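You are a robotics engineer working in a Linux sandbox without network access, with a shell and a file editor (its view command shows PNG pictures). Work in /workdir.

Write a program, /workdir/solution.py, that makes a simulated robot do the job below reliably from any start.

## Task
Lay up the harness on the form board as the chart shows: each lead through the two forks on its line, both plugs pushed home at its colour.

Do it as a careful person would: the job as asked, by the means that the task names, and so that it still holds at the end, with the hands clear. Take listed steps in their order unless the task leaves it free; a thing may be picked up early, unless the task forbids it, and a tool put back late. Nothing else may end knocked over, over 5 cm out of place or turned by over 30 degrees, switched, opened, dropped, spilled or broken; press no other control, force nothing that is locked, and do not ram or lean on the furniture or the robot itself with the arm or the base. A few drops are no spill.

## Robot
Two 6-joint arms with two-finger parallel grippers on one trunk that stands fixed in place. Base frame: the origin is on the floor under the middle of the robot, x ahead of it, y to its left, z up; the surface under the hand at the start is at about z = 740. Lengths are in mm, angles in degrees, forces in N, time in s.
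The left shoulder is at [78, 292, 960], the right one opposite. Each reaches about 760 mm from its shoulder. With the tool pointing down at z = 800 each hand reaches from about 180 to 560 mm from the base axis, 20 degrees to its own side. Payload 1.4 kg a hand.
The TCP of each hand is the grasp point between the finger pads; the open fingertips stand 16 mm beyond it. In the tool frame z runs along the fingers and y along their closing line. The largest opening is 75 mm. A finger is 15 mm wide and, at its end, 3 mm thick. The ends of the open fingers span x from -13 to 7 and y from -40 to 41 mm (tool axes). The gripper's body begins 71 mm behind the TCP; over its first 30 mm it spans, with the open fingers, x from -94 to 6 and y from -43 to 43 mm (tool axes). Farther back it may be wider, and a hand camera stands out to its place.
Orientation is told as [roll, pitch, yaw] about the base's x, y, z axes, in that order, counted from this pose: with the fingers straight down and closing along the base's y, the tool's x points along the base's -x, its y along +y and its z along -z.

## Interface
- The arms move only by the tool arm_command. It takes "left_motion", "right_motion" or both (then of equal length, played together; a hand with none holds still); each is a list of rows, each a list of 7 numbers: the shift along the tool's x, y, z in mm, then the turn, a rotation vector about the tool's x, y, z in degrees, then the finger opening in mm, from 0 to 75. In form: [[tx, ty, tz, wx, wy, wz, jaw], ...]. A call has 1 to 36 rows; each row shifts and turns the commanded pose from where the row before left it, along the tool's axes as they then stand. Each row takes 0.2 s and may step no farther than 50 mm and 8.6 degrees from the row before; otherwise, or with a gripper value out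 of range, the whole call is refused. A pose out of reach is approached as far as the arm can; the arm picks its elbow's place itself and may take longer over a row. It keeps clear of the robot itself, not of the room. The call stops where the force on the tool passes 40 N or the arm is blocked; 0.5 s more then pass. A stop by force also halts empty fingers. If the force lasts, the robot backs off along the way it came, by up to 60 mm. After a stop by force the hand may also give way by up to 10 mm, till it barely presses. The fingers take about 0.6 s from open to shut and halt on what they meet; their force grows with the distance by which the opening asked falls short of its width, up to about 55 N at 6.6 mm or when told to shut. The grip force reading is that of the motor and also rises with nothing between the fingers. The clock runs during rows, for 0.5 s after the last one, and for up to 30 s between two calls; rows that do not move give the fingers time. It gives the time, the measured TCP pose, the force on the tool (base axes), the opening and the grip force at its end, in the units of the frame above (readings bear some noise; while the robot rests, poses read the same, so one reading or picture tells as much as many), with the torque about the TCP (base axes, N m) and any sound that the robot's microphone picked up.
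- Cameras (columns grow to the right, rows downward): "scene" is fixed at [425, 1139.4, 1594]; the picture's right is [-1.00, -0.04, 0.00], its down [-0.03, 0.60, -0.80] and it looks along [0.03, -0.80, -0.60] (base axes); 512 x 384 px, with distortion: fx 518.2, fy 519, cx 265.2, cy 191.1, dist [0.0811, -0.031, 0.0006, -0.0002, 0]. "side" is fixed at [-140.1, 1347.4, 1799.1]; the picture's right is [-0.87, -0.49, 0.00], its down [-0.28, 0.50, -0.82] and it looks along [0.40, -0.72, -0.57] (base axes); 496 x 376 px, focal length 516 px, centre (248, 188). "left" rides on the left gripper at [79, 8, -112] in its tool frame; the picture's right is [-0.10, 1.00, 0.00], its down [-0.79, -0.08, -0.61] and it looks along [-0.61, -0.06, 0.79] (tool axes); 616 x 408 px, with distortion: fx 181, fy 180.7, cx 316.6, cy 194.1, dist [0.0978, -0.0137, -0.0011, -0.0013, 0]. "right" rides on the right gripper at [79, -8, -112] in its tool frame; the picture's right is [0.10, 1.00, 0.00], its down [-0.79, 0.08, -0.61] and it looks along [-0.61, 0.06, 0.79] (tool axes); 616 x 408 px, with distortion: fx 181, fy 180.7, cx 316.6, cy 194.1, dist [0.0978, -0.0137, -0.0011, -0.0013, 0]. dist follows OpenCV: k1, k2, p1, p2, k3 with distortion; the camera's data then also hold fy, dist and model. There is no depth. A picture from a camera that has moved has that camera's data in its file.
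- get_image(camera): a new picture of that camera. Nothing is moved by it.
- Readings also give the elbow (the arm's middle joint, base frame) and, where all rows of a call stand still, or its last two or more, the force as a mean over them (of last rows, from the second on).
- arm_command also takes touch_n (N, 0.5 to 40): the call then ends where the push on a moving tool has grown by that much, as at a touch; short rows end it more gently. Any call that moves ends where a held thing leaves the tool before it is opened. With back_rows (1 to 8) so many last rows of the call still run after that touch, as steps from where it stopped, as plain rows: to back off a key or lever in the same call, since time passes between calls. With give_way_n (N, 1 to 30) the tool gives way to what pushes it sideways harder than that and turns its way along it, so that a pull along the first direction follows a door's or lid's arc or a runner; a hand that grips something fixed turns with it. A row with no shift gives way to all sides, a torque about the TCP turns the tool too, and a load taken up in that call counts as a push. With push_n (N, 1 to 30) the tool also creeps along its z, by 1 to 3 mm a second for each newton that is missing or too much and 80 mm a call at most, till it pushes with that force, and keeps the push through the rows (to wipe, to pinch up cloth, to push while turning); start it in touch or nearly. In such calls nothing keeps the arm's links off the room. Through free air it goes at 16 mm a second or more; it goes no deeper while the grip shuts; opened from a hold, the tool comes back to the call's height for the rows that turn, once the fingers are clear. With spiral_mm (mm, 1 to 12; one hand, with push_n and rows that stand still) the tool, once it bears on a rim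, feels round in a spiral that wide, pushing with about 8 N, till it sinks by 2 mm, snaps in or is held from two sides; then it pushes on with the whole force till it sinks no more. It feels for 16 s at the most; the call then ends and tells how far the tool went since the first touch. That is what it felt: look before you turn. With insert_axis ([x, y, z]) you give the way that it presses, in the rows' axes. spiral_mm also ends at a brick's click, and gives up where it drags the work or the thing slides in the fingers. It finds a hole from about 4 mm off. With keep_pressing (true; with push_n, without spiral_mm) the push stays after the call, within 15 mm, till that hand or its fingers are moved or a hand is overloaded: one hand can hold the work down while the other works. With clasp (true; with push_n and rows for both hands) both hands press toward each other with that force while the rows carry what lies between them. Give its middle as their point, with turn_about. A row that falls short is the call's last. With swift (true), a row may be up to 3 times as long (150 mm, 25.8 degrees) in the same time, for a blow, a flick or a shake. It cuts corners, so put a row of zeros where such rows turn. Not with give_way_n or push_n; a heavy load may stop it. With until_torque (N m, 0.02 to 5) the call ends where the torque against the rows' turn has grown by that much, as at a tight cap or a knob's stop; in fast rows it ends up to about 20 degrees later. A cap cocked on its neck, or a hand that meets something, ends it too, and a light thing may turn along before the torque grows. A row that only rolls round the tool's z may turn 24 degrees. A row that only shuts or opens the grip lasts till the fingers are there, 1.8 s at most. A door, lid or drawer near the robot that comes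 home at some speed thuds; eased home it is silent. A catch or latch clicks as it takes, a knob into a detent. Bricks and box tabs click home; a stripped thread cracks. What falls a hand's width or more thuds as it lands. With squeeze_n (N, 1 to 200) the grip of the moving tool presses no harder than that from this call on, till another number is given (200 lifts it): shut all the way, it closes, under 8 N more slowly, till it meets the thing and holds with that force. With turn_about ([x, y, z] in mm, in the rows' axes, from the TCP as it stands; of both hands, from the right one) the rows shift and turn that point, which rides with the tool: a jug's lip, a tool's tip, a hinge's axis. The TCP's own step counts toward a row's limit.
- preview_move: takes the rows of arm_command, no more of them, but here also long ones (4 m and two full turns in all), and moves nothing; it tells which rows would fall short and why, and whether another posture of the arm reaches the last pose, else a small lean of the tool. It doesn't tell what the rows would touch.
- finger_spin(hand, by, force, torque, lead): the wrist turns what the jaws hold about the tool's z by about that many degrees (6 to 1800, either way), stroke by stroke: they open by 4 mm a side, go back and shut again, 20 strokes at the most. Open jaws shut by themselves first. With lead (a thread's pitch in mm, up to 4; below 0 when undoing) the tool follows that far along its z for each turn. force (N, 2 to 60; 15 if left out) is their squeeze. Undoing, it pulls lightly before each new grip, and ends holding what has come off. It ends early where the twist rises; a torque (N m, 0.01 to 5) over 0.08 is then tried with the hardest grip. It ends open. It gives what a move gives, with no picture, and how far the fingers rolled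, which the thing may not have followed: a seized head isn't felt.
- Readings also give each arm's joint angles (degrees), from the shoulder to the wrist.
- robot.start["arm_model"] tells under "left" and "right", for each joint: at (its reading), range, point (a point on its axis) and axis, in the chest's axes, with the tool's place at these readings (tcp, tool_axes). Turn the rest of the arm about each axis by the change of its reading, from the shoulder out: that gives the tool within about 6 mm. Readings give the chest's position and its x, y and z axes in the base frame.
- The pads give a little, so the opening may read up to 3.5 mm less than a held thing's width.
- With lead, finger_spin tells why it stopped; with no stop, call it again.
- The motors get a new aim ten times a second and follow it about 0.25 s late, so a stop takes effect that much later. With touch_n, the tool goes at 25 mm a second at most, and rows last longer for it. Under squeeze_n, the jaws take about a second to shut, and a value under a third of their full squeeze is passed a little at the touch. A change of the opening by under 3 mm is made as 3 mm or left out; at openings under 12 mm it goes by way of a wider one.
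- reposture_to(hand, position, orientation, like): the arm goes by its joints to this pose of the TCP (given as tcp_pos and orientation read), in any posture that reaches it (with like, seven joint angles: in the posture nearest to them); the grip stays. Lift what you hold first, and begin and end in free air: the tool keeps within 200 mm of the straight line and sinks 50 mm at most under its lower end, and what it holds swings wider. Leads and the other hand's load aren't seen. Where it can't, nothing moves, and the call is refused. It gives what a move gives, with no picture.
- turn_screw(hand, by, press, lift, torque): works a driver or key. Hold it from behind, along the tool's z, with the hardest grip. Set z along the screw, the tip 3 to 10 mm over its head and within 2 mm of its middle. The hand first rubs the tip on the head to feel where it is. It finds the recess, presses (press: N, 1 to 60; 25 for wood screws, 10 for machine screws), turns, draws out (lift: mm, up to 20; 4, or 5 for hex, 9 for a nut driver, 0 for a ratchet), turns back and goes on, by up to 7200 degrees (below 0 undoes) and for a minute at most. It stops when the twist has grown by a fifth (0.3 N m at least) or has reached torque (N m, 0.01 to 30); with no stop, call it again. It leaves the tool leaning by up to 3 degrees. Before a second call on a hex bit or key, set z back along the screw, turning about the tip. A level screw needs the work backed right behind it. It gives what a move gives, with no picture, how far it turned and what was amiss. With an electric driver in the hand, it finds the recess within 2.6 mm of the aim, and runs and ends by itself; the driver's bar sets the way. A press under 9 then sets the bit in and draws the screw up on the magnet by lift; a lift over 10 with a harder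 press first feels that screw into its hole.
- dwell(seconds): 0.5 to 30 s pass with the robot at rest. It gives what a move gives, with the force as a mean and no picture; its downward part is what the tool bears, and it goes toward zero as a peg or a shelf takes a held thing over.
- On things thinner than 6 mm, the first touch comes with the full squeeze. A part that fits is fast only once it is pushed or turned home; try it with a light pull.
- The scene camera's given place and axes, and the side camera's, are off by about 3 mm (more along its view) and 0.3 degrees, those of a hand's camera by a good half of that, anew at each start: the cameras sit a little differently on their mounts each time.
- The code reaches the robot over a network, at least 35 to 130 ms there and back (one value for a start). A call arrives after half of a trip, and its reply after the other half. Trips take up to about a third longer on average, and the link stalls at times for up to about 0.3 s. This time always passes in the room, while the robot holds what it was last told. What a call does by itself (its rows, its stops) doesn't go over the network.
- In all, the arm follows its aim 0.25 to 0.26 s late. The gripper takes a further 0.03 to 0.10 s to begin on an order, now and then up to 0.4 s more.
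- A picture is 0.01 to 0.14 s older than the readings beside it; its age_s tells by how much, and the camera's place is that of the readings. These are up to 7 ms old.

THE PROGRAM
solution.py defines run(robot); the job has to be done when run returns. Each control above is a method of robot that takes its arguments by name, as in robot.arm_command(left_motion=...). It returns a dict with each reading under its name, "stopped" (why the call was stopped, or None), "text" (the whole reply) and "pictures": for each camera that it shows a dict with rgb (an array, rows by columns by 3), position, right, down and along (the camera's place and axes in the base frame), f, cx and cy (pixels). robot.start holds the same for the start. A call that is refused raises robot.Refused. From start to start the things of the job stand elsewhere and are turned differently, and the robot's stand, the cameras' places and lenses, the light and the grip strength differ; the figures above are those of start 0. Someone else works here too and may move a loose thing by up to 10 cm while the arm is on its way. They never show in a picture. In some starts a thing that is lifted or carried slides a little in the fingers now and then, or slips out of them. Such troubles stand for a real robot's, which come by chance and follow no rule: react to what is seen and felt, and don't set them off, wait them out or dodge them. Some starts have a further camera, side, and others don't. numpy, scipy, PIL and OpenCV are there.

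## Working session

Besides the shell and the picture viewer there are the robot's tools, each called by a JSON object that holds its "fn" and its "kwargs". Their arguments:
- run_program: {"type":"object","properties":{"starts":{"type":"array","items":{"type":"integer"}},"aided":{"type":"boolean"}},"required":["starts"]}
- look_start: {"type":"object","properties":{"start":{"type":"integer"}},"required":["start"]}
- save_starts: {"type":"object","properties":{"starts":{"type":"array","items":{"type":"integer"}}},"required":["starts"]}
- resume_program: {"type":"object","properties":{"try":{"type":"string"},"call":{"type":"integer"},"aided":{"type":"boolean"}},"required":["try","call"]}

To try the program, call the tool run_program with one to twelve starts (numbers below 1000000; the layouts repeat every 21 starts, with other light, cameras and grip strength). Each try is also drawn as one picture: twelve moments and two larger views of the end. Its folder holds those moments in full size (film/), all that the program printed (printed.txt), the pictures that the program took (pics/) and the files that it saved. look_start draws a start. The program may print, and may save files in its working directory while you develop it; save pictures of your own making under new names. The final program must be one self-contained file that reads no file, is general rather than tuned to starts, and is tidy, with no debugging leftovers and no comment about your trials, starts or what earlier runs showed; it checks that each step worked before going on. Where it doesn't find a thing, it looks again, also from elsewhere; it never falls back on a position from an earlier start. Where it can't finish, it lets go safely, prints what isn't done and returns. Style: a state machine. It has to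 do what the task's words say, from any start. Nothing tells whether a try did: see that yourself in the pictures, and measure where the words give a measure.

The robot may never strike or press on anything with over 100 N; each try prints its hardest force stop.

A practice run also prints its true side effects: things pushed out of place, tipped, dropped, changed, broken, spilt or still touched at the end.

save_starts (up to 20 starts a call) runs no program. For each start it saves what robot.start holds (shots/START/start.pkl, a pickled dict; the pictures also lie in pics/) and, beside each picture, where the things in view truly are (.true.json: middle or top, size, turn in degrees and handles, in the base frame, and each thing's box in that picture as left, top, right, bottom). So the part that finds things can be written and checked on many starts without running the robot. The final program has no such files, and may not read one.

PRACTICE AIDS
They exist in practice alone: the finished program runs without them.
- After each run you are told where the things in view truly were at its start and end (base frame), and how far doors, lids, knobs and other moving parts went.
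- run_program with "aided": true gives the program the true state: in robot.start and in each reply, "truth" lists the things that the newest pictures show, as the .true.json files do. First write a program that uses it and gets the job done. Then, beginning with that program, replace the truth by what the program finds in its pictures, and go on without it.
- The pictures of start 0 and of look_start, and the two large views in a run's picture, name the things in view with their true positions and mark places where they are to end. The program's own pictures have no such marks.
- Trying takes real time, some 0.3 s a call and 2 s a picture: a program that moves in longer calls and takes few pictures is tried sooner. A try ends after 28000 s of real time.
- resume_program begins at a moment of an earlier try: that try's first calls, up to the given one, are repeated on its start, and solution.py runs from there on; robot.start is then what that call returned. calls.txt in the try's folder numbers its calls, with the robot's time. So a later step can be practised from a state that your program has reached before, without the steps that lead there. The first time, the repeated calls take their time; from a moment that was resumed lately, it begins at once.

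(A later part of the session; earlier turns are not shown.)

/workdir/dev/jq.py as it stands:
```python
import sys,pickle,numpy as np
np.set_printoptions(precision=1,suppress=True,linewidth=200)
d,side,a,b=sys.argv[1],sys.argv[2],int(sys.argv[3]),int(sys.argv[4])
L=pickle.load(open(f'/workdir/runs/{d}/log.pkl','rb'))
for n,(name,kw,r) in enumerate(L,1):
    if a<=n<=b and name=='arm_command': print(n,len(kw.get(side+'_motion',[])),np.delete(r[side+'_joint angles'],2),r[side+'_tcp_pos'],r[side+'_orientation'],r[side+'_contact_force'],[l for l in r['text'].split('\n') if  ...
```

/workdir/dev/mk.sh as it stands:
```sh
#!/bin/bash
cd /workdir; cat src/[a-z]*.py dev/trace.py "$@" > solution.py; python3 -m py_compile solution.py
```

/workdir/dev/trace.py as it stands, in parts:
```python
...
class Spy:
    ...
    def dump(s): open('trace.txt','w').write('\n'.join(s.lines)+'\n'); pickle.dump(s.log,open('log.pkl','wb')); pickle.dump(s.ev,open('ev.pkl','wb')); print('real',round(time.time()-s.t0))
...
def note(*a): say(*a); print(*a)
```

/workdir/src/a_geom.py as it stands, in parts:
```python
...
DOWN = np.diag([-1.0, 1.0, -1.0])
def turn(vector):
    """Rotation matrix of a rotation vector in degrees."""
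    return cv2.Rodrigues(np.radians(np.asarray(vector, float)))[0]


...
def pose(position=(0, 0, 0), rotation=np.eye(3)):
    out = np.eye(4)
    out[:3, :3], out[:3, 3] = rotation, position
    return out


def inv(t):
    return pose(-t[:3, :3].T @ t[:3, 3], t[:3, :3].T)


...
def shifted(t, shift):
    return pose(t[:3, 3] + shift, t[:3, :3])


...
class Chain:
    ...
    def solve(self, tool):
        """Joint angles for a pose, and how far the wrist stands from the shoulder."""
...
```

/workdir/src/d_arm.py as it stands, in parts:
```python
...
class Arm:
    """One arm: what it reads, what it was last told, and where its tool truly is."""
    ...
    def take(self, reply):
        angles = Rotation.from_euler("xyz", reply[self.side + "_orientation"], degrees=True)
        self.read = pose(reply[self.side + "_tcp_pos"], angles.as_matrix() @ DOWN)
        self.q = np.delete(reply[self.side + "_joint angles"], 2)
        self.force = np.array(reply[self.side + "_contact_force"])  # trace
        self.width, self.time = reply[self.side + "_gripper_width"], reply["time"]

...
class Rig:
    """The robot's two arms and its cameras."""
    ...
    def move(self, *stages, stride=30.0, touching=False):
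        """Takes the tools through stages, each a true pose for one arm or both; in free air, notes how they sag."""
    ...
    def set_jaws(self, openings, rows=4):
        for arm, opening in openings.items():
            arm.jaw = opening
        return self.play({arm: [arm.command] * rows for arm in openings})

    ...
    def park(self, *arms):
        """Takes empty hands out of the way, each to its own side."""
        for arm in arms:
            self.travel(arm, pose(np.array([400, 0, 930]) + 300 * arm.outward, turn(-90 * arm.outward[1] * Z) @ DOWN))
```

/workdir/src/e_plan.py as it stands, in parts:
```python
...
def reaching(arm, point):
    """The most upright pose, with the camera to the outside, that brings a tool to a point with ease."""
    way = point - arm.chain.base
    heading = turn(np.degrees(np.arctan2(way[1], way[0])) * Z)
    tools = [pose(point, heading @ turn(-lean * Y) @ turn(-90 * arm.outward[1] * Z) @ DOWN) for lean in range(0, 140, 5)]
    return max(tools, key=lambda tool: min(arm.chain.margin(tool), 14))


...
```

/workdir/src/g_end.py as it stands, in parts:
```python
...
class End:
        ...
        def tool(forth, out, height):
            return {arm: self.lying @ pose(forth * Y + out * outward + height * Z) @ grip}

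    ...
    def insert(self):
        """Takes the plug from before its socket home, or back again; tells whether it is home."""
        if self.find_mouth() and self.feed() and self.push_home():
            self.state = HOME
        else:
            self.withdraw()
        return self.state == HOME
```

View /workdir/tmp/m.png

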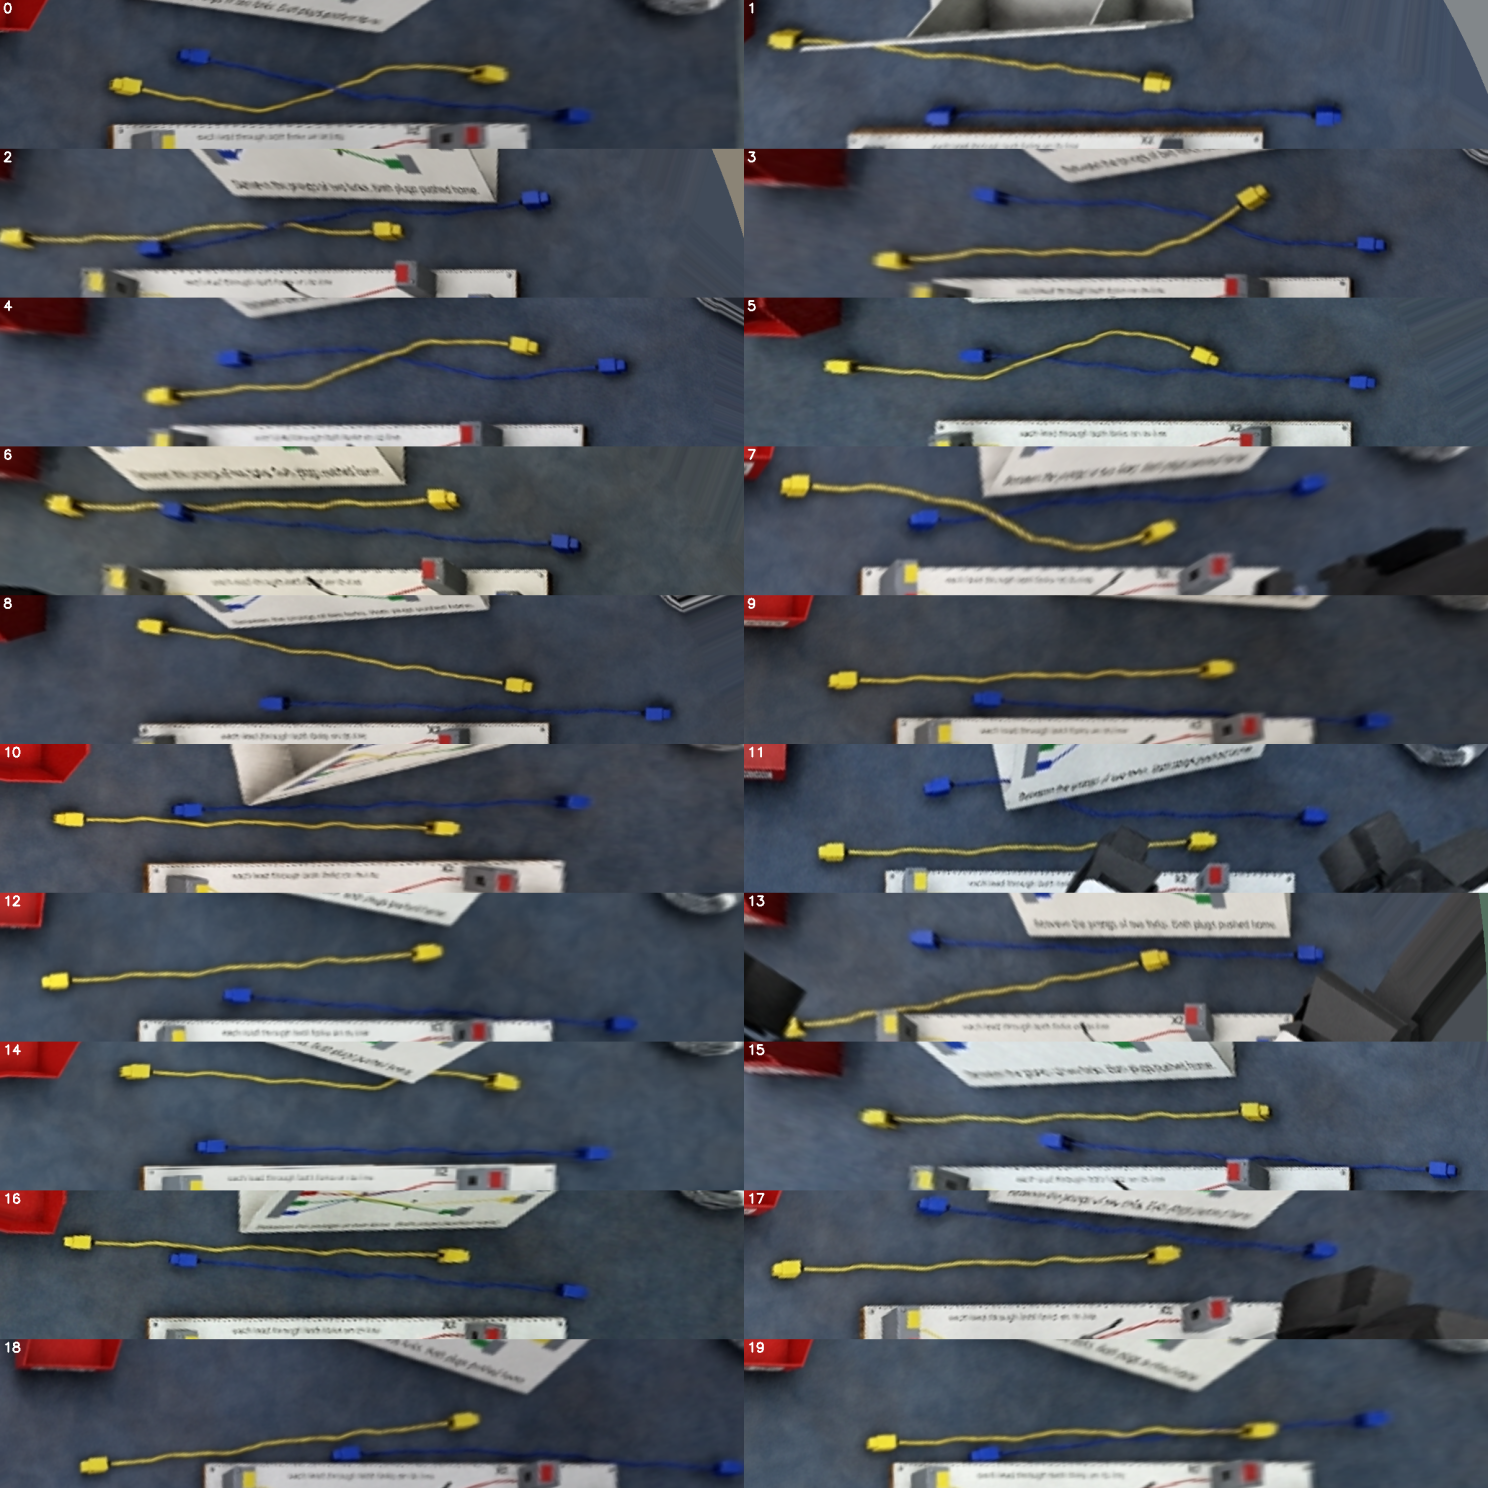

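```bash
cd /workdir; awk '$1>=168 && $1<=192' runs/027_start1/trace.txt | cut -c1-220; python3 dev/jq.py 027_start1 right 160 190 | cut -c1-120; echo; awk '$1>=177 && $1<=196' runs/027_start18/trace.txt | cut -c1-260;  python3 dev/jq.py 027_start18 right 176 196 | cut -c1-190; echo;  awk '$1>=383 && $1<=400' runs/027_start5/trace.txt | cut -c1-360; python3 dev/jq.py 027_start5 right 394 400 | cut -c1-320
```

```text
168 nose gB (125, 146) 0.76  err [ 0.1 -0.3  0.7] y0 p1 TRUE [ 0.4  1.8 -0.2] p2 [0.2 2.  1.1] 1.8 [ -0.3 -41.9  -1.4] [2.5 0.4 8.9] 6.8
168 work gB
170 nose gB (116, 136) 0.83  err [-0.6 -0.3  1.2] y0 p4 TRUE [-0.3  5.7 -0.2] p2 [0.1 5.9 2.9] 5.3 [ -2.6 -37.8  -2. ] [3.5 0.7 8.9] 6.8
171 push gB 27 [None] [ 0.4  3.3 -0.7]
172 nose gB (114, 133) 0.83  err [-0.6 -1.8  2. ] y2 p6 TRUE [ 0.1  6.7 -0.2] p2 [0.  8.3 4.2] 7.4 [ -2.6 -35.2  -1.7] [4.1 0.7 8.8] 6.8
174 push gB 31 [None, None] [-0.5  0.7  0.3]
175 nose gB (103, 121) 0.87  err [ 0.2 -0.9  2.8] y1 p7 TRUE [ 1.1  8.7 -0.2] p2 [0.2 9.4 5.6] 8.0 [ -2.5 -34.   -1.3] [4.3 0.8 8.8] 6.8
177 push gB 34 [None, None] [-1.3  1.6 -0.5]
178 nose gB (99, 116) 0.86  err [-0.1 -1.4  2.2] y1 p5 TRUE [ 0.7  8.7 -0.2] p2 [ 0.5 10.   4.2] 8.8 [ -2.  -33.6  -1.3] [4.  0.9 8.8] 6.5
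180 nose gB (105, 123) 0.82  err [-0.2 -1.6  2.6] y1 p8 TRUE [ 0.3  8.8 -0.2] p2 [ 0.1 10.   5.8] 8.5 [ -1.6 -33.2  -2. ] [4.6 0.9 8.7] 6.5
182 nose gB (106, 124) 0.83  err [-0.4 -1.8  3.8] y1 p12 TRUE [-0.2  8.8  0. ] p0 [-0.1 10.1  8.7] 8.1 [ -1.1 -32.9  -0.3] [5.2 0.8 8.6] 6.5
184 nose gB (112, 132) 0.89  err [-0.5 -1.6  5.1] y1 p15 TRUE [-0.2  8.8  0. ] p0 [-0.2  9.6 11.2] -9.9 [ -0.8 -33.    0.1] [5.6 0.7 8.6] 6.5
186 nose gB (126, 145) 0.70  err [-0.5 -2.   3.9] y1 p12 TRUE [ -0.4 -50.6  -3.2] p-10 [ -0.3 -48.2   5.7] -9.9 [  1.1 -92.1   4.2] [5.2 0.7 8.7] 6.5
187 hold gB (126, 145) 0.67 boot [4.8 0.5 8.7] [-3.2  4.9 -3. ] w 6.5 err [-0.3 -1.6  1.3] y1 p7
189 nose gB (120, 133) 0.97  err [-0.2 -0.3  0.4] y0 p3 TRUE [ 6.4 -0.2 -6.3] p-3 [ 6.6  0.1 -4.8] -9.9 [  5.9 -43.9  -4.5] [3.4 0.5 8.8] 6.5
191 nose gB (113, 133) 0.88  err [-0.2  0.1 -0. ] y-0 p2 TRUE [ 1.  -2.2 -0.3] p-3 [ 1.4 -2.3  0.6] -2.5 [  1.1 -46.3   1.2] [3.3 0.5 8.8] 6.5
191 sweep gB
161 3 [ 38.9  62.9  54.   63.9  97.4 -52.1] [461.2, -48.1, 788.7] [-3.9, 6.3, 90.9] [0.4, 1.1, 0.0] ["right joints allow
163 18 [ 38.2  62.9  54.8  63.9  97.3 -52.4] [461.1, -55.5, 786.1] [-3.2, 6.8, 90.5] [-0.9, 2.5, -0.1] ["right joints al
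165 18 [ 38.1  62.7  55.6  63.5  97.4 -52.6] [460.5, -57.1, 784.3] [-3.1, 6.9, 90.6] [-1.9, 1.1, -1.0] ["right joints al
167 13 [ 37.6  62.5  55.5  64.   96.4 -52.8] [460.0, -59.8, 785.1] [-2.2, 6.3, 90.4] [0.5, 6.9, 0.8] ["right joints allo
169 13 [ 37.   62.8  55.2  64.2  96.2 -52.7] [462.5, -63.4, 784.4] [-2.0, 6.2, 89.7] [0.7, 7.3, 0.3] ["right joints allo
171 12 [ 36.8  62.1  56.3  63.2  95.8 -52.6] [462.8, -63.4, 784.5] [-2.3, 5.6, 89.3] [0.4, 3.3, -0.7] ["right joints all
173 14 [ 36.1  61.2  57.8  61.5  94.3 -52.4] [464.1, -64.1, 784.0] [-2.2, 3.7, 88.4] [0.1, 3.9, 3.9] ['right hand out of
174 4 [ 36.3  61.2  57.8  61.9  94.5 -52.4] [462.7, -63.7, 784.3] [-2.1, 4.1, 88.7] [-0.5, 0.7, 0.3] ["right joints allo
176 17 [ 35.2  60.2  59.3  60.3  91.9 -52.3] [463.8, -65.2, 783.3] [-1.3, 1.4, 87.4] [0.0, 2.9, 4.5] ["right joints allo
177 4 [ 35.5  60.2  59.4  60.7  92.5 -52.3] [462.0, -64.8, 783.8] [-1.3, 2.1, 87.8] [-1.3, 1.6, -0.5] ["right joints all
179 6 [ 36.5  60.6  59.   60.6  94.1 -52.1] [461.5, -61.0, 783.8] [-2.4, 3.3, 88.5] [-1.0, -2.2, -2.1] ["right joints al
181 12 [ 37.2  60.5  59.1  60.6  95.4 -51.7] [460.5, -59.0, 785.0] [-3.3, 4.3, 88.8] [1.3, -2.7, -1.8] ["right joints al
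183 12 [ 37.5  60.4  59.1  60.5  95.8 -51.8] [460.3, -57.7, 785.6] [-3.6, 4.6, 89.2] [1.8, -5.8, -2.0] ["right joints al
185 12 [ 40.6  60.2  57.3  55.6  90.2 -51.1] [458.7, -3.8, 789.1] [-5.5, -4.1, 92.0] [0.5, 0.7, -0.2] ["right joints all
188 8 [ 37.4  59.2  62.2  58.1  93.6 -52.6] [455.1, -54.7, 781.0] [-2.6, 2.5, 89.9] [1.3, 2.7, -1.0] ["right joints allo
190 3 [ 37.5  59.5  60.3  59.1  93.9 -52.9] [459.8, -51.8, 786.7] [-3.3, 2.4, 90.2] [0.0, 0.2, -1.6] ["right joints allo

179 found bA [652.1  -1.  747.5] 0.0
179 found bB [ 629.9 -613.   747.5] -180.0
179 STATE  pick blue
179 plan bB True (44, '-15/10')
181 moving  [ 0.4 -1.7  2.6]
182 moving  [-2.4  1.  -4.4]
183 sight bB (56, 58) 0.93  err [2.1 1.  3.8] y1 p0 2.0
185 sight bB (46, 50) 0.90  err [ 4.2 -0.3  6.5] y2 p0 2.1
188 low bB [ 63.9 -14.5 -11. ]
194 shut bB (19, 23) 0.00 boot [ 0.9 -0.1 18.3] [  1.1 -11.   -0.4] w 0.0 err [-70.4  28.9   1. ] y2 p0 [ 3.5 -0.5  1.8]
196 STATE  pick blue
196 plan bB True (48, '-20/10')
180 13 [ -26.7   62.6   41.5   48.4   90.  -117.2] [610.4, -620.4, 876.2] [-24.9, 12.2, 87.8] [-4.0, 1.9, 0.6] ["right joints allow a turn about the tool's z of: [20.0, 0.0]"]
184 7 [ -24.4   75.2   36.7   59.    94.6 -108.2] [561.9, -588.0, 760.5] [-7.3, 7.2, 83.0] [-6.4, 5.3, 18.2] ["right joints allow a turn about the tool's z of: [10.0, 0.0]"]
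186 16 [ -24.4   77.6   32.2   60.5   94.3 -109.3] [568.6, -590.1, 759.6] [-7.9, 7.2, 84.0] [-3.9, 4.1, 24.5] ["right joints allow a turn about the tool's z of: [10.0, 0.0]"]
187 15 [ -24.1   77.5   32.5   60.2   94.5 -109.8] [570.3, -588.3, 759.1] [-7.8, 7.5, 84.7] [-6.5, 5.7, 26.2] ["right joints allow a turn about the tool's z of: [10.0, 0.0]"]
188 17 [ -24.    77.9   32.1   59.1   95.1 -110.4] [574.6, -590.4, 758.8] [-8.5, 8.5, 85.3] [-9.2, 6.3, 27.8] ["right joints allow a turn about the tool's z of: [10.0, 0.0]"]
189 32 [ -23.4   75.5   35.    61.4   97.4 -109.6] [561.6, -585.2, 767.1] [-5.3, 9.6, 85.2] [-5.5, 3.0, 6.0] ["right joints allow a turn about the tool's z of: [10.0, 0.0]"]
190 4 [ -23.4   75.4   35.2   61.3   97.3 -109.6] [561.2, -584.9, 766.9] [-5.2, 9.5, 85.2] [-8.9, 4.7, 6.1] ["right joints allow a turn about the tool's z of: [10.0, 0.0]"]
191 36 [ -22.7   72.1   40.9   57.5   99.5 -109.8] [561.8, -584.4, 774.7] [-5.8, 12.0, 85.7] [-0.1, 0.3, 3.7] ["right joints allow a turn about the tool's z of: [20.0, 0.0]"]
192 4 [ -23.    74.5   39.2   58.9   98.2 -109.8] [557.3, -580.7, 758.1] [-4.2, 10.2, 86.0] [4.9, -1.8, -0.7] ["right joints allow a turn about the tool's z of: [20.0, 0.0]"]
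193 4 [ -23.    72.6   40.8   56.8   98.2 -109.9] [563.9, -583.8, 769.7] [-6.5, 11.0, 85.6] [3.5, -0.5, 1.8] ["right joints allow a turn about the tool's z of: [20.0, 0.0]"]
195 4 [ -23.    72.2   41.7   57.4   98.5 -109.6] [558.7, -582.7, 769.4] [-5.5, 10.9, 85.5] [-1.5, 0.9, -1.0] ["right joints allow a turn about the tool's z of: [20.0, 0.0]"]
196 7 [ -22.7   64.3   42.8   62.1   97.6 -108.7] [558.9, -577.1, 833.0] [-7.9, 10.6, 84.5] [1.0, -0.6, 0.3] ["right joints allow a turn about the tool's z of: [20.0, 0.0]"]

383 hang yA
384 hang yA
385 hold yA (0, 0) 1.00 boot [ 2.8 -0.3 12.6] [36.  -2.8  2.6] w 6.6 err [ 6.5 -1.   0.1] y47 p0
388 hold yA (40, 41) 0.98 boot [ 3.  -0.5 12.5] [36.3 -2.9  2.7] w 6.6 err [ 0.  -2.1 -1.8] y3 p-1
392 STATE  locate yellow
396 found yB [355.6 -78.7 747.5] -140.0
396 STATE  pick yellow
396 plan yB True (0, '0/0')
398 STATE  pick yellow
398 plan yB True (0, '0/0')
400 STATE  pick yellow
400 plan yB True (0, '0/0')
397 10 [ 23.3  75.5   5.3  86.7  91.3 -53.4] [565.8, -124.2, 884.9] [-10.8, -6.4, 77.2] [-1.0, 0.1, -1.0] ['right hand out of reach, approached as far as the arm can: row 2 (row 2: joint 3, 4 at its end (1 is at the shoulder); short by 37.0 mm and 8.0 degrees)', "right joints allow a turn about the tool's z of: [0.0, 0
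398 4 [ 23.3  75.5   5.4  86.7  91.3 -53.4] [565.8, -124.3, 885.0] [-10.8, -6.4, 77.2] [-0.7, -0.1, -0.4] ["right joints allow a turn about the tool's z of: [0.0, 0.0]"]
399 15 [ 23.3  75.5   4.4  86.9  91.3 -53.4] [567.1, -123.9, 889.0] [-11.4, -6.9, 77.2] [0.7, 0.2, 0.2] ['right hand out of reach, approached as far as the arm can: row 1 (row 1: joint 3, 4 at its end (1 is at the shoulder); short by 8.0 mm and 2.0 degrees)', "right joints allow a turn about the tool's z of: [0.0, 0.0]
400 4 [ 23.3  75.5   2.8  87.4  91.3 -53.4] [568.7, -123.7, 895.4] [-12.3, -7.5, 77.3] [-1.3, -0.1, -0.1] ["right joints allow a turn about the tool's z of: [0.0, 0.0]"]
```

```bash
cd /workdir; grep -h '#' runs/027_start*/trace.txt | grep -v blocked | cut -c1-250 | head -30; python3 dev/jq.py 027_start5 right 368 398 | cut -c1-130; cat > dev/cmd.py <<'E'
exec(open('/workdir/dev/lib.py').read())
np.set_printoptions(precision=1)
d,side,a,b=sys.argv[1],sys.argv[2],int(sys.argv[3]),int(sys.argv[4])
L=pickle.load(open(f'/workdir/runs/{d}/log.pkl','rb')); s=int(d.split('start')[1])
st=pickle.load(open(f'/workdir/shots/{s}/start.pkl','rb')); arm=Arm(side,st); stop=False
for n,(name,kw,r) in enumerate(L,1):
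    if name!='arm_command': continue
    arm.take(r); Q=[]
    for row in kw.get(side+'_motion',[]):
        arm.command=arm.command@pose(row[:3],turn(row[3:6])); Q.append(arm.chain.solve(arm.command)[0])
    if a<=n<=b and Q:
        print(n,'t',r['time'],'q',arm.q,'aim',Q[-1],arm.command[:3,3])
        if sys.argv[5:]: print(np.array(Q))
    if stop and Q: arm.command=arm.read; stop=False
    if r['stopped'] or 'out of reach' in r['text']: stop=side+'_motion' in kw
E
python3 dev/cmd.py 027_start18 right 170 184;python3 dev/cmd.py 027_start18 right 180 180 v; python3 dev/cmd.py 027_start1 right 173 173 v
```

```text
   # 191 stopped in row 7 (right hand): the force on the tool passed its limit at 40 N (the readings are from after the stop); the commanded pose is now the measured one [] None
   # 366 stopped in row 1 (left hand): the force on the tool passed its limit at 40 N (the readings are from after the stop); the commanded pose is now the measured one [] None
   # 397 None ['right hand out of reach, approached as far as the arm can: row 2 (row 2: joint 3, 4 at its end (1 is at the shoulder); short by 37.0 mm and 8.0 degree'] None
   # 399 None ['right hand out of reach, approached as far as the arm can: row 1 (row 1: joint 3, 4 at its end (1 is at the shoulder); short by 8.0 mm and 2.0 degrees'] None
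   # 401 None ['right hand out of reach, approached as far as the arm can: row 2 (row 2: joint 3, 4 at its end (1 is at the shoulder); short by 31.0 mm and 7.0 degree'] None
   # 403 None ['right hand out of reach, approached as far as the arm can: row 2 (row 2: joint 3, 4 at its end (1 is at the shoulder); short by 31.0 mm and 7.0 degree'] None
   # 413 None ['right hand out of reach, approached as far as the arm can: row 2 (row 2: joint 3, 4 at its end (1 is at the shoulder); short by 36.0 mm and 2.0 degree'] None
   # 426 None ['right hand out of reach, approached as far as the arm can: row 2 (row 2: joint 3, 4 at its end (1 is at the shoulder); short by 34.0 mm and 7.0 degree'] None
   # 428 None ['right hand out of reach, approached as far as the arm can: row 2 (row 2: joint 3, 4 at its end (1 is at the shoulder); short by 32.0 mm and 7.0 degree'] None
   # 430 None ['right hand out of reach, approached as far as the arm can: row 2 (row 2: joint 3, 4 at its end (1 is at the shoulder); short by 31.0 mm and 7.0 degree'] None
   # 432 None ['right hand out of reach, approached as far as the arm can: row 2 (row 2: joint 3, 4 at its end (1 is at the shoulder); short by 31.0 mm and 7.0 degree'] None
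   # 434 None ['right hand out of reach, approached as far as the arm can: row 2 (row 2: joint 3, 4 at its end (1 is at the shoulder); short by 34.0 mm and 3.0 degree'] None
   # 447 None ['right hand out of reach, approached as far as the arm can: row 1 (row 1: joint 3, 4 at its end (1 is at the shoulder); short by 4.0 mm and 0.0 degrees'] None
   # 449 None ['right hand out of reach, approached as far as the arm can: row 2 (row 2: joint 3, 4 at its end (1 is at the shoulder); short by 33.0 mm and 7.0 degree'] None
369 0 [ 30.9  81.   11.1  75.2  88.8 -44.5] [545.8, -40.8, 810.8] [-8.1, -9.9, 76.2] [0.0, -0.4, -0.3] ["left joints allow a turn 
370 0 [ 30.9  80.9  11.2  75.2  88.8 -44.5] [545.9, -40.7, 810.8] [-8.1, -9.9, 76.2] [-0.5, -0.3, 0.0] ["left joints allow a turn 
371 0 [ 30.9  80.9  11.2  75.2  88.8 -44.5] [545.9, -40.7, 810.9] [-8.1, -9.9, 76.2] [1.5, -0.2, -0.4] ["left joints allow a turn 
373 0 [ 30.9  80.9  11.2  75.2  88.8 -44.5] [545.9, -40.7, 810.9] [-8.1, -9.9, 76.2] [0.5, 1.7, -0.4] ["left joints allow a turn a
374 0 [ 30.9  80.9  11.2  75.2  88.8 -44.5] [545.9, -40.7, 810.9] [-8.1, -9.9, 76.2] [0.0, -1.0, 0.8] ["left joints allow a turn a
375 0 [ 30.9  80.9  11.2  75.2  88.8 -44.5] [545.9, -40.7, 810.9] [-8.1, -9.9, 76.2] [0.4, 0.0, 0.1] ["left joints allow a turn ab
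376 0 [ 30.9  80.9  11.2  75.1  88.8 -44.5] [545.9, -40.7, 810.9] [-8.1, -9.9, 76.2] [0.0, 0.4, -0.3] ["left joints allow a turn a
377 0 [ 30.9  80.9  11.2  75.1  88.8 -44.5] [545.9, -40.7, 810.9] [-8.1, -9.9, 76.2] [0.0, 0.5, -1.0] ["left joints allow a turn a
378 0 [ 30.9  80.9  11.2  75.1  88.8 -44.5] [545.9, -40.7, 810.9] [-8.1, -9.9, 76.2] [0.0, -0.1, -0.5] ["left joints allow a turn 
380 13 [ 23.4  76.6   1.6  88.3  91.1 -53.3] [565.9, -123.1, 891.0] [-11.5, -7.1, 77.3] [-0.2, 0.6, -0.4] ["right joints allow a t
381 4 [ 23.4  76.6   1.6  88.3  91.1 -53.3] [565.9, -123.1, 891.1] [-11.5, -7.1, 77.3] [0.5, 0.4, 0.0] ["right joints allow a turn
382 0 [ 23.4  76.6   1.6  88.3  91.1 -53.3] [565.9, -123.0, 891.1] [-11.5, -7.1, 77.3] [-0.1, 1.0, -0.4] ["left joints allow a tur
383 0 [ 23.4  76.6   1.6  88.3  91.1 -53.3] [565.9, -123.1, 891.2] [-11.5, -7.1, 77.3] [0.4, -0.2, 0.4] ["left joints allow a turn
384 0 [ 23.4  76.6   1.6  88.3  91.1 -53.3] [566.0, -123.2, 891.2] [-11.5, -7.1, 77.3] [0.5, 0.7, 0.0] ["left joints allow a turn 
386 0 [ 23.4  76.6   1.6  88.3  91.1 -53.3] [566.0, -123.2, 891.3] [-11.6, -7.1, 77.3] [0.1, 0.0, -0.3] ["left joints allow a turn
387 0 [ 23.4  76.6   1.6  88.3  91.1 -53.3] [566.0, -123.2, 891.3] [-11.6, -7.1, 77.3] [-0.1, 0.4, 0.0] ["left joints allow a turn
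389 0 [ 23.4  76.6   1.6  88.3  91.1 -53.3] [566.0, -123.2, 891.3] [-11.6, -7.1, 77.3] [-0.1, -0.6, -0.4] ["left joints allow a tu
390 0 [ 23.4  76.6   1.6  88.3  91.1 -53.3] [566.0, -123.2, 891.3] [-11.6, -7.1, 77.3] [-0.1, -0.2, -0.3] ["left joints allow a tu
391 0 [ 23.4  76.6   1.6  88.3  91.1 -53.3] [566.0, -123.2, 891.3] [-11.6, -7.1, 77.3] [0.0, -0.2, -0.4] ["left joints allow a tur
392 0 [ 23.4  76.6   1.6  88.3  91.1 -53.3] [566.0, -123.2, 891.3] [-11.6, -7.1, 77.3] [0.1, 0.2, -0.2] ["left joints allow a turn
397 10 [ 23.3  75.5   5.3  86.7  91.3 -53.4] [565.8, -124.2, 884.9] [-10.8, -6.4, 77.2] [-1.0, 0.1, -1.0] ['right hand out of reac
398 4 [ 23.3  75.5   5.4  86.7  91.3 -53.4] [565.8, -124.3, 885.0] [-10.8, -6.4, 77.2] [-0.7, -0.1, -0.4] ["right joints allow a t
180 t 235.4 q [ -26.7   62.6   41.5   48.4   90.  -117.2] aim [ -26.4   68.4   35.7   50.2   86.  -116.6] [ 621.4 -609.8  845.2]
184 t 237.9 q [ -24.4   75.2   36.7   59.    94.6 -108.2] aim [ -23.2   90.7   25.8   59.3   88.2 -108.1] [ 561.8 -554.3  661.4]
180 t 235.4 q [ -26.7   62.6   41.5   48.4   90.  -117.2] aim [ -26.4   68.4   35.7   50.2   86.  -116.6] [ 621.4 -609.8  845.2]
[[   6.8    8.9  106.1   56.5   82.9  -84.2]
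 [   3.5   15.1   97.7   56.5   83.2  -87.4]
 [   0.2   21.3   90.    56.5   83.5  -90.7]
 [  -3.2   27.4   82.3   56.5   83.8  -93.9]
 [  -6.5   33.6   74.5   56.4   84.2  -97.1]
 [  -9.8   39.8   66.8   56.4   84.5 -100.4]
 [ -13.1   45.9   59.1   56.4   84.8 -103.6]
 [ -16.5   52.1   51.4   56.4   85.1 -106.9]
 [ -19.8   58.3   43.7   56.3   85.4 -110.1]
 [ -23.1   64.4   35.9   56.3   85.7 -113.4]
 [ -26.4   70.6   28.2   56.3   86.  -116.6]
 [ -26.4   68.4   35.7   50.2   86.  -116.6]
 [ -26.4   68.4   35.7   50.2   86.  -116.6]]
173 t 222.8 q [ 36.1  61.2  57.8  61.5  94.3 -52.4] aim [ 35.9  60.2  58.5  63.1  95.  -54.5] [462.6 -71.2 791.1]
[[ 34.5  60.8  58.4  68.1  99.  -54.7]
 [ 32.7  61.   59.9  71.5 102.8 -54.6]
 [ 31.1  61.4  60.5  75.7 106.6 -54.6]
 [ 29.5  61.8  61.2  79.9 110.5 -54.7]
 [ 28.   62.2  61.9  84.2 114.3 -54.7]
 [ 26.7  62.5  62.5  87.3 117.4 -54.8]
 [ 26.7  62.5  62.5  87.3 117.4 -54.8]
 [ 26.7  62.5  62.5  87.3 117.4 -54.8]
 [ 28.6  62.   61.7  82.5 112.8 -54.7]
 [ 30.5  61.5  60.8  77.4 108.2 -54.7]
 [ 32.4  61.1  60.   72.3 103.5 -54.6]
 [ 34.3  60.6  59.2  67.3  98.9 -54.5]
 [ 35.9  60.2  58.5  63.1  95.  -54.5]
 [ 35.9  60.2  58.5  63.1  95.  -54.5]]
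```

```bash
cd /workdir; grep -h '#' runs/02[67]_start*/trace.txt | sed 's/^ *# [0-9]* //; s/[0-9.]\+/N/g' | cut -c1-330 | sort | uniq -c | sort -rn | head; grep '#' runs/027_start18/trace.txt | cut -c1-60;  python3 dev/cmd.py 027_start18 right 40 180 | cut -c1-150
```

```text
     16 stopped in row N (right hand): the arm was blocked; the commanded pose is now the measured one [] snap
     13 stopped in row N (right hand): the arm was blocked; the commanded pose is now the measured one [] None
     10 stopped in row N (left hand): the arm was blocked; the commanded pose is now the measured one [] snap
     10 None ['right hand out of reach, approached as far as the arm can: row N (row N: joint N, N at its end (N is at the shoulder); short by N mm and N degree'] None
      4 stopped in row N (left hand): the arm was blocked; the commanded pose is now the measured one [] None
      2 stopped in row N (right hand): the arm was blocked (hand on something outside); the commanded pose is now the measured one [] None
      2 None ['right hand out of reach, approached as far as the arm can: row N (row N: joint N, N at its end (N is at the shoulder); short by N mm and N degrees'] None
      1 stopped in row N (right hand): the force on the tool passed its limit at N N (the readings are from after the stop); the commanded pose is now the measured one [] None
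      1 stopped in row N (right hand): the arm was blocked; the commanded pose is now the measured one ['right hand out of reach, approached as far as the arm can: row N (row N: joint N at its end (N is at the shoulder); short by N mm and N degrees)'] None
      1 stopped in row N (left hand): the force on the tool passed its limit at N N (the readings are from after the stop); the commanded pose is now the measured one [] None
   # 66 stopped in row 7 (right hand): the arm was blocked; 
   # 189 stopped in row 32 (right hand): the arm was blocked
   # 191 stopped in row 7 (right hand): the force on the too
   # 368 stopped in row 8 (left hand): the arm was blocked; 
52 t 65.0 q [ 14.   58.8  62.   39.3  88.5 -76.5] aim [ 14.2  58.9  63.4  38.7  88.6 -76.2] [ 606.4 -201.   784.6]
54 t 66.3 q [ 13.5  58.8  62.5  39.1  87.8 -76.5] aim [ 13.2  59.1  63.2  39.   87.6 -76.1] [ 606.7 -208.4  782.6]
56 t 67.8 q [ 12.7  58.6  61.9  40.4  87.7 -76.9] aim [ 12.3  59.1  62.   40.4  87.5 -77.2] [ 609.6 -216.1  787.5]
58 t 72.2 q [ 11.7  59.   62.5  39.5  87.9 -77.8] aim [ 10.9  59.2  62.5  40.6  89.9 -77.5] [ 608.8 -237.4  785.6]
60 t 75.5 q [ 11.   59.6  60.6  41.5  86.9 -78.3] aim [  8.6  59.3  62.3  43.   95.4 -77.5] [ 602.8 -276.3  787.4]
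62 t 78.7 q [ 10.7  59.7  60.1  42.1  86.9 -78. ] aim [  7.6  59.4  61.7  44.5  97.5 -77.6] [ 600.7 -292.4  791.1]
64 t 82.2 q [ 10.5  59.4  60.   42.8  87.5 -78.3] aim [  6.6  59.4  61.3  45.8  99.7 -77.6] [ 597.7 -308.2  794.1]
66 t 84.2 q [  9.4  59.   60.7  41.9  84.  -78.5] aim [  8.9  59.   60.8  43.3  89.5 -78.8] [ 610.2 -255.6  793.1]
67 t 85.7 q [  9.5  59.   60.7  42.1  84.4 -78.5] aim [  8.9  59.   60.8  43.3  89.5 -78.8] [ 610.2 -255.6  793.1]
72 t 91.0 q [  9.8  59.   60.6  42.5  85.5 -78.7] aim [  9.5  58.9  60.8  42.   84.4 -78.6] [ 613.6 -234.   792.7]
73 t 92.8 q [ 10.6  55.7  56.1  51.2  90.3 -78.2] aim [ 10.1  54.   56.2  51.1  85.8 -78. ] [ 610.5 -232.7  854.1]
75 t 95.5 q [  9.2   8.9 102.6  60.2  88.6 -79.6] aim [  6.7   8.  104.4  59.1  82.9 -83.2] [ 397.5 -283.4  941. ]
89 t 111.6 q [ -18.8   48.5   70.5   78.    98.8 -114.2] aim [ -18.5   52.3   69.8   78.9   95.6 -117.1] [ 424.4 -480.1  815.3]
91 t 113.5 q [ -18.9   59.7   66.7   76.3   99.3 -111.1] aim [ -17.9   63.8   64.5   76.4   95.6 -112.9] [ 427.1 -477.6  750.8]
93 t 115.0 q [ -18.9   60.2   67.9   74.6   99.5 -112.1] aim [ -17.8   63.8   66.8   73.8   96.  -114.6] [ 425.2 -477.   741. ]
94 t 116.2 q [ -18.8   59.9   68.6   73.1   99.6 -112. ] aim [ -17.5   62.    66.7   72.4   95.9 -113.9] [ 437.4 -478.4  751.8]
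95 t 117.6 q [ -18.6   61.3   67.9   70.7   99.5 -112. ] aim [ -17.3   64.9   65.9   70.8   95.2 -113.9] [ 438.2 -475.3  730.9]
96 t 120.5 q [ -19.8   63.    65.4   72.1  100.1 -113.3] aim [ -19.1   67.3   63.7   71.    96.5 -115.6] [ 436.  -491.4  722.1]
97 t 122.3 q [ -19.9   62.9   65.9   71.7  100.3 -113.4] aim [ -19.2   66.8   65.8   70.    96.6 -115.8] [ 428.9 -490.2  718.4]
98 t 123.9 q [ -19.9   62.9   66.    71.8  100.5 -113.4] aim [ -19.2   66.8   65.8   70.    96.6 -115.8] [ 428.9 -490.2  718.4]
109 t 139.5 q [ -19.9   41.6   68.6   78.9   96.8 -114.3] aim [ -20.7   43.1   67.6   80.9   92.6 -117.3] [ 439.4 -492.6  884.9]
112 t 143.4 q [ 20.2  32.1  86.1  73.5  80.1 -70.5] aim [ 20.   31.1  86.9  73.   76.1 -73.1] [ 381.3 -183.7  885.7]
115 t 146.2 q [ 17.   54.3  79.8  68.9  76.  -75.4] aim [ 17.9  54.   79.9  69.   71.4 -78.1] [ 387.4 -181.5  766.2]
116 t 148.4 q [ 19.6  47.8  92.6  54.9  77.9 -72.7] aim [ 20.9  45.6  93.9  53.2  74.  -74.4] [ 383.1 -170.8  760.3]
117 t 150.0 q [ 19.8  47.5  93.2  54.2  78.  -72.7] aim [ 20.9  45.6  93.9  53.2  74.  -74.4] [ 383.1 -170.8  760.3]
118 t 151.8 q [ 20.1  42.7  89.7  62.1  78.  -72.5] aim [ 20.6  40.1  90.1  61.9  73.9 -74.2] [ 388.3 -170.6  811.8]
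119 t 153.9 q [ 25.8  29.3 117.1  27.1  87.4 -66.2] aim [ 26.6  26.4 118.7  25.5  83.5 -66.5] [ 382.2 -162.7  786.8]
121 t 155.8 q [ 23.4  26.3 122.6  23.3  88.2 -67.3] aim [ 23.1  24.  123.6  22.   83.8 -68.4] [ 379.  -188.2  783.5]
122 t 156.8 q [ 23.   26.5 122.7  23.2  87.8 -67.5] aim [ 22.8  25.9 122.6  22.6  82.9 -68.6] [ 377.7 -188.1  776.3]
123 t 158.2 q [ 22.3  28.9 122.7  20.8  87.6 -68. ] aim [ 22.6  28.3 122.8  19.6  82.8 -68.6] [ 381.  -187.5  763.1]
124 t 160.7 q [ 20.7  28.8 124.2  18.6  87.4 -69.7] aim [ 20.8  28.9 125.   17.7  82.8 -70.5] [ 376.3 -201.7  754. ]
125 t 162.1 q [ 20.8  28.8 124.2  18.7  87.5 -69.5] aim [ 20.8  28.9 124.2  18.3  83.5 -70.5] [ 380.1 -202.4  756.3]
126 t 163.7 q [ 20.8  28.8 124.2  18.8  87.5 -69.7] aim [ 20.8  28.9 124.2  18.3  83.5 -70.5] [ 380.1 -202.4  756.3]
128 t 166.4 q [ 21.9  11.6 110.6  49.5  87.5 -68.5] aim [ 20.4   9.  111.4  48.7  83.4 -70.7] [ 381.2 -203.9  906.1]
131 t 169.3 q [  3.6  21.   95.9  53.3  87.8 -73.3] aim [  2.   22.2  95.2  53.5  82.4 -75.6] [ 453.4 -306.4  902.2]
134 t 172.6 q [  2.9  30.5 104.4  37.1  88.2 -73.2] aim [  2.6  31.9 104.6  36.2  83.3 -74.7] [ 451.8 -305.1  804.2]
135 t 174.9 q [ 10.7  32.4 102.6  38.   88.4 -60.5] aim [ 10.9  33.  102.2  37.2  83.5 -61.4] [ 447.  -244.9  805.5]
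148 t 194.5 q [ 22.4  40.6  98.2  34.2  87.8 -67.3] aim [ 23.1  39.6  99.5  32.2  82.6 -68.2] [ 449.3 -154.2  773.8]
150 t 196.2 q [ 21.4  37.3 102.2  30.9  86.4 -69.4] aim [ 21.4  34.8 103.6  28.9  81.  -70.3] [ 454.2 -161.1  791.4]
152 t 197.7 q [ 20.6  37.2 101.8  32.1  86.4 -70.1] aim [ 20.7  34.8 102.1  31.1  81.8 -70.8] [ 458.  -168.2  796.9]
154 t 202.1 q [ 19.6  36.9 102.4  32.2  87.  -70.5] aim [ 19.6  36.2 102.5  32.1  83.7 -71. ] [ 451.9 -185.3  785.8]
156 t 205.4 q [ 18.6  37.  101.9  33.2  86.9 -70.6] aim [ 17.8  36.4 103.7  34.2  88.8 -71.3] [ 443.  -216.9  781.7]
158 t 208.7 q [ 18.1  36.5 102.7  32.5  87.2 -71. ] aim [ 17.6  35.3 103.5  32.3  83.9 -71.9] [ 451.7 -200.8  787.4]
163 t 214.2 q [ 18.1  36.5 102.7  32.8  87.  -71. ] aim [ 17.6  35.3 103.5  32.3  83.9 -71.9] [ 451.7 -200.8  787.4]
164 t 216.0 q [ 19.   30.6  98.9  42.   86.9 -70.2] aim [ 18.8  28.3  99.3  41.1  82.2 -70.9] [ 453.7 -185.5  848. ]
166 t 218.2 q [  9.7   8.4 104.4  57.9  88.3 -80.9] aim [  7.    7.4 105.5  57.4  83.  -84.2] [ 399.9 -281.6  940. ]
180 t 235.4 q [ -26.7   62.6   41.5   48.4   90.  -117.2] aim [ -26.4   68.4   35.7   50.2   86.  -116.6] [ 621.4 -609.8  845.2]
```

```bash
cd /workdir; cat > dev/stops.py <<'E'
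exec(open('/workdir/dev/lib.py').read())
import re
np.set_printoptions(precision=1)
for d in sorted(glob.glob('/workdir/runs/02[67]_*')):
  L=pickle.load(open(d+'/log.pkl','rb')); s=int(d.split('start')[1])
  st=pickle.load(open(f'/workdir/shots/{s}/start.pkl','rb'))
  for side in('left','right'):
    arm=Arm(side,st); stop=None; rel=None
    for n,(name,kw,r) in enumerate(L,1):
        if name!='arm_command' or side+'_motion' not in kw: continue
        arm.take(r); Q=[]
        for row in kw[side+'_motion']:
            M=pose(row[:3],turn(row[3:6])); arm.command=arm.command@M; Q.append(arm.chain.solve(arm.command)[0])
            if rel is not None: rel=rel@M
        if r['stopped'] and stop is None:
            k=int(re.findall(r'row (\d+)',r['stopped'])[0]); stop=(n,arm.q.copy(),Q[k-1],Q[-1],r.get('heard'),arm.read); rel=np.eye(4); cnt=0; continue
        if stop:
            cnt+=1
            if cnt==1: q2=arm.q.copy()
            if r['stopped']: break
            if arm.read[2,3]>stop[5][2,3]+45:
                est=arm.chain.solve(arm.read@inv(rel))[0]
                print(d[14:],side[0],stop[0],stop[4],'true-qstop',est-stop[1],'true-q2',est-q2,'row-q',stop[2]-stop[1]); 
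                break
E
python3 dev/stops.py;  python3 - <<'E'
import pickle
L=pickle.load(open('/workdir/runs/027_start18/log.pkl','rb'))
print(L[65][2]['text']); print(L[66][2]['text'])
E
```

```text
026_start0 r 93 snap true-qstop [-0.4  2.4 -2.9  2.   4.4 -0.5] true-q2 [-0.5  2.5 -2.9  1.8  3.8 -0.5] row-q [-11.5   2.    3.5  15.8  28.5  -0.6]
026_start10 r 90 snap true-qstop [ 0.2  1.5  0.2  1.   4.3 -0.4] true-q2 [-0.1  1.6  0.2  0.9  3.4 -0.3] row-q [-11.    1.6   1.7  14.5  30.3   0. ]
026_start12 l 51 snap true-qstop [ 0.4  1.5  0.7 -0.7  1.1 -0.1] true-q2 [ 0.1  1.5  0.7 -0.8  0.3 -0.1] row-q [-7.6  0.9  0.8  7.6 23.6  0.3]
026_start2 l 391 snap true-qstop [ 0.2  1.1  0.6 -0.2  0.7 -0.4] true-q2 [ 0.1  1.1  0.6 -0.3  0.4 -0.4] row-q [-9.9 -0.5  1.6  4.5 25.7 -1.6]
026_start2 r 78 snap true-qstop [-0.   1.7  0.1  1.3  3.5 -0.4] true-q2 [-0.2  1.7  0.1  1.2  2.9 -0.4] row-q [-8.6  1.6  2.4 12.9 22.4 -0.2]
026_start9 l 327 snap true-qstop [ 0.3  1.3  0.9 -0.1  3.5 -0.5] true-q2 [-0.1  1.2  0.9 -0.3  2.6 -0.4] row-q [-13.   -0.3   2.8   9.   33.9  -0.5]
026_start9 r 68 snap true-qstop [ 0.1  1.9 -0.5  1.5  4.1 -0.6] true-q2 [-0.2  1.9 -0.5  1.3  3.2 -0.6] row-q [-11.4   1.5   2.2  13.9  30.3  -0.4]
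027_start1 l 76 snap true-qstop [ 0.   1.1  0.8 -0.5  0.7 -0.4] true-q2 [-0.1  1.1  0.8 -0.6  0.4 -0.5] row-q [-11.6   0.9   1.7   7.8  31.8  -0.1]
027_start1 r 91 snap true-qstop [-0.2  1.2 -1.5  2.   3.6 -0.1] true-q2 [-0.3  1.2 -1.5  1.9  3.2 -0.1] row-q [-11.    2.7   1.5  18.6  28.5   0.5]
027_start18 l 368 snap true-qstop [ 0.1  1.4  0.3  0.   3.4 -0.4] true-q2 [-0.2  1.5  0.2 -0.1  2.8 -0.4] row-q [-9.1  0.7  2.3 13.7 24.7 -0.7]
027_start18 r 66 snap true-qstop [ 0.1  1.4  0.2  0.2  4.7 -0.7] true-q2 [-0.   1.4  0.2  0.   4.3 -0.7] row-q [-8.8  0.5  0.9  6.5 25.9 -0.5]
027_start3 l 51 snap true-qstop [ 0.2  1.4  0.4 -0.3  0.5 -0.4] true-q2 [ 0.   1.4  0.4 -0.5  0.2 -0.4] row-q [-7.9  1.7  1.9 14.  20.9 -0.3]
027_start3 r 70 snap true-qstop [ 0.2  1.3  0.6  0.3  4.5 -0.6] true-q2 [-0.2  1.3  0.6  0.1  3.2 -0.5] row-q [-11.1   0.2   1.1   7.6  32.5  -0.6]
027_start5 l 366 None true-qstop [-0.4  0.7  2.1 -1.2  0.1  0.3] true-q2 [-0.5  0.8  1.7 -1.   0.1  0.3] row-q [-3.5 -2.4 10.1  0.1  2.4 -3.4]
027_start5 r 65 snap true-qstop [ 0.2  2.1 -0.9  1.1  4.2 -0.4] true-q2 [-0.2  2.1 -0.9  1.   3.4 -0.4] row-q [-11.2   0.2   1.3   7.8  30.8  -0.8]
time: 84.2
left_tcp_pos: [552.8, 136.8, 780.8]
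left_orientation: [11.2, 5.0, -87.2]
left_contact_force: [2.1, -1.2, 1.8]
left_torque: [0.07, 0.03, 0.04]
left_gripper_width: 6.9
left_grip_force: 50.7
left_joint angles: [25.6, 64.9, 0.0, 52.5, 55.1, 99.6, -62.7]
left_elbow: [294.0, 187.9, 1072.1]
right_tcp_pos: [613.9, -234.7, 792.5]
right_orientation: [-17.0, -9.2, 90.2]
right_contact_force: [-2.0, 2.3, -0.7]
right_torque: [0.1, -0.02, 0.04]
right_gripper_width: 6.6
right_grip_force: 50.1
right_joint angles: [9.4, 59.0, 0.0, 60.7, 41.9, 84.0, -78.5]
right_elbow: [303.0, -260.0, 1096.0]
right joints allow a turn about the tool's z of: [200.0, -30.0]
chest position: [0.1, -0.1, 960.0]
chest axes: [[1.0, -0.0008, 0.0], [0.0008, 1.0, 0.0], [0.0, 0.0, 1.0]]
heard: snap
stops so far: 1
stopped in row 7 (right hand): the arm was blocked; the commanded pose is now the measured one
time: 85.7
left_tcp_pos: [552.7, 136.4, 780.8]
left_orientation: [11.2, 5.0, -87.2]
left_contact_force: [-1.8, 0.1, -0.2]
left_mean force: [-0.87, 0.51, -0.08]
left_torque: [0.0, -0.01, 0.02]
left_gripper_width: 6.9
left_grip_force: 50.9
left_joint angles: [25.7, 64.9, 0.0, 52.4, 55.0, 99.7, -62.7]
left_elbow: [293.1, 188.0, 1072.2]
right_tcp_pos: [613.6, -234.0, 792.7]
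right_orientation: [-17.0, -8.8, 90.3]
right_contact_force: [-2.1, 3.1, -0.4]
right_mean force: [-1.24, 2.59, -0.62]
right_torque: [0.16, -0.05, 0.0]
right_gripper_width: 6.6
right_grip_force: 50.6
right_joint angles: [9.5, 59.0, 0.0, 60.7, 42.1, 84.4, -78.5]
right_elbow: [302.9, -259.0, 1096.0]
right joints allow a turn about the tool's z of: [200.0, -30.0]
chest position: [0.1, 0.3, 960.0]
chest axes: [[1.0, 0.0, 0.0], [0.0, 1.0, -0.0001], [0.0, 0.0001, 1.0]]
stops so far: 1
```

```bash
cd /workdir; cat > dev/e23.py <<'E'


def run(robot):
    robot=Spy(robot); rig=Rig(robot); rig.board=pose([530,50,752]); arm=rig.arms[1]
    def show(t): note(t,'time',arm.time,'aim-q',arm.aim-arm.q,'q',arm.q,'w',arm.width)
    def rep(tool,like=True):
        q=arm.chain.solve(tool)[0]
        try:
            r=robot.reposture_to(hand=arm.side,position=tool[:3,3].tolist(),orientation=Rotation.from_matrix(tool[:3,:3]@DOWN).as_euler('xyz',degrees=True).tolist(),like=np.insert(q,2,0).tolist())
            arm.take(r); arm.command=tool; note(r['stopped'],r['text'].split('\n')[-3:])
        except robot.Refused as e: note('refused',e)
    rig.park(*rig.arms); show('park'); rig.set_jaws({arm:17})
    T=reaching(arm,np.array([600,-200,850.])); rig.move({arm:T}); show('far')
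    rep(arm.read); show('same'); rig.set_jaws({arm:17}); show('still')
    rig.move({arm:shifted(T,-40*Z)}); show('down')
    rep(shifted(arm.read,10*Z)); show('up10'); rig.set_jaws({arm:17}); show('still')
    rep(pose([400,-300,930],turn(90*Z)@DOWN)); show('park'); rig.set_jaws({arm:17}); show('still')
    rig.move({arm:T}); show('far')
    rig.move({arm:reaching(arm,np.array([620,-600,850.]))},stride=40); show('far2')
    robot.dump()
E
bash dev/mk.sh dev/e23.py
```

```text
(no output)
```

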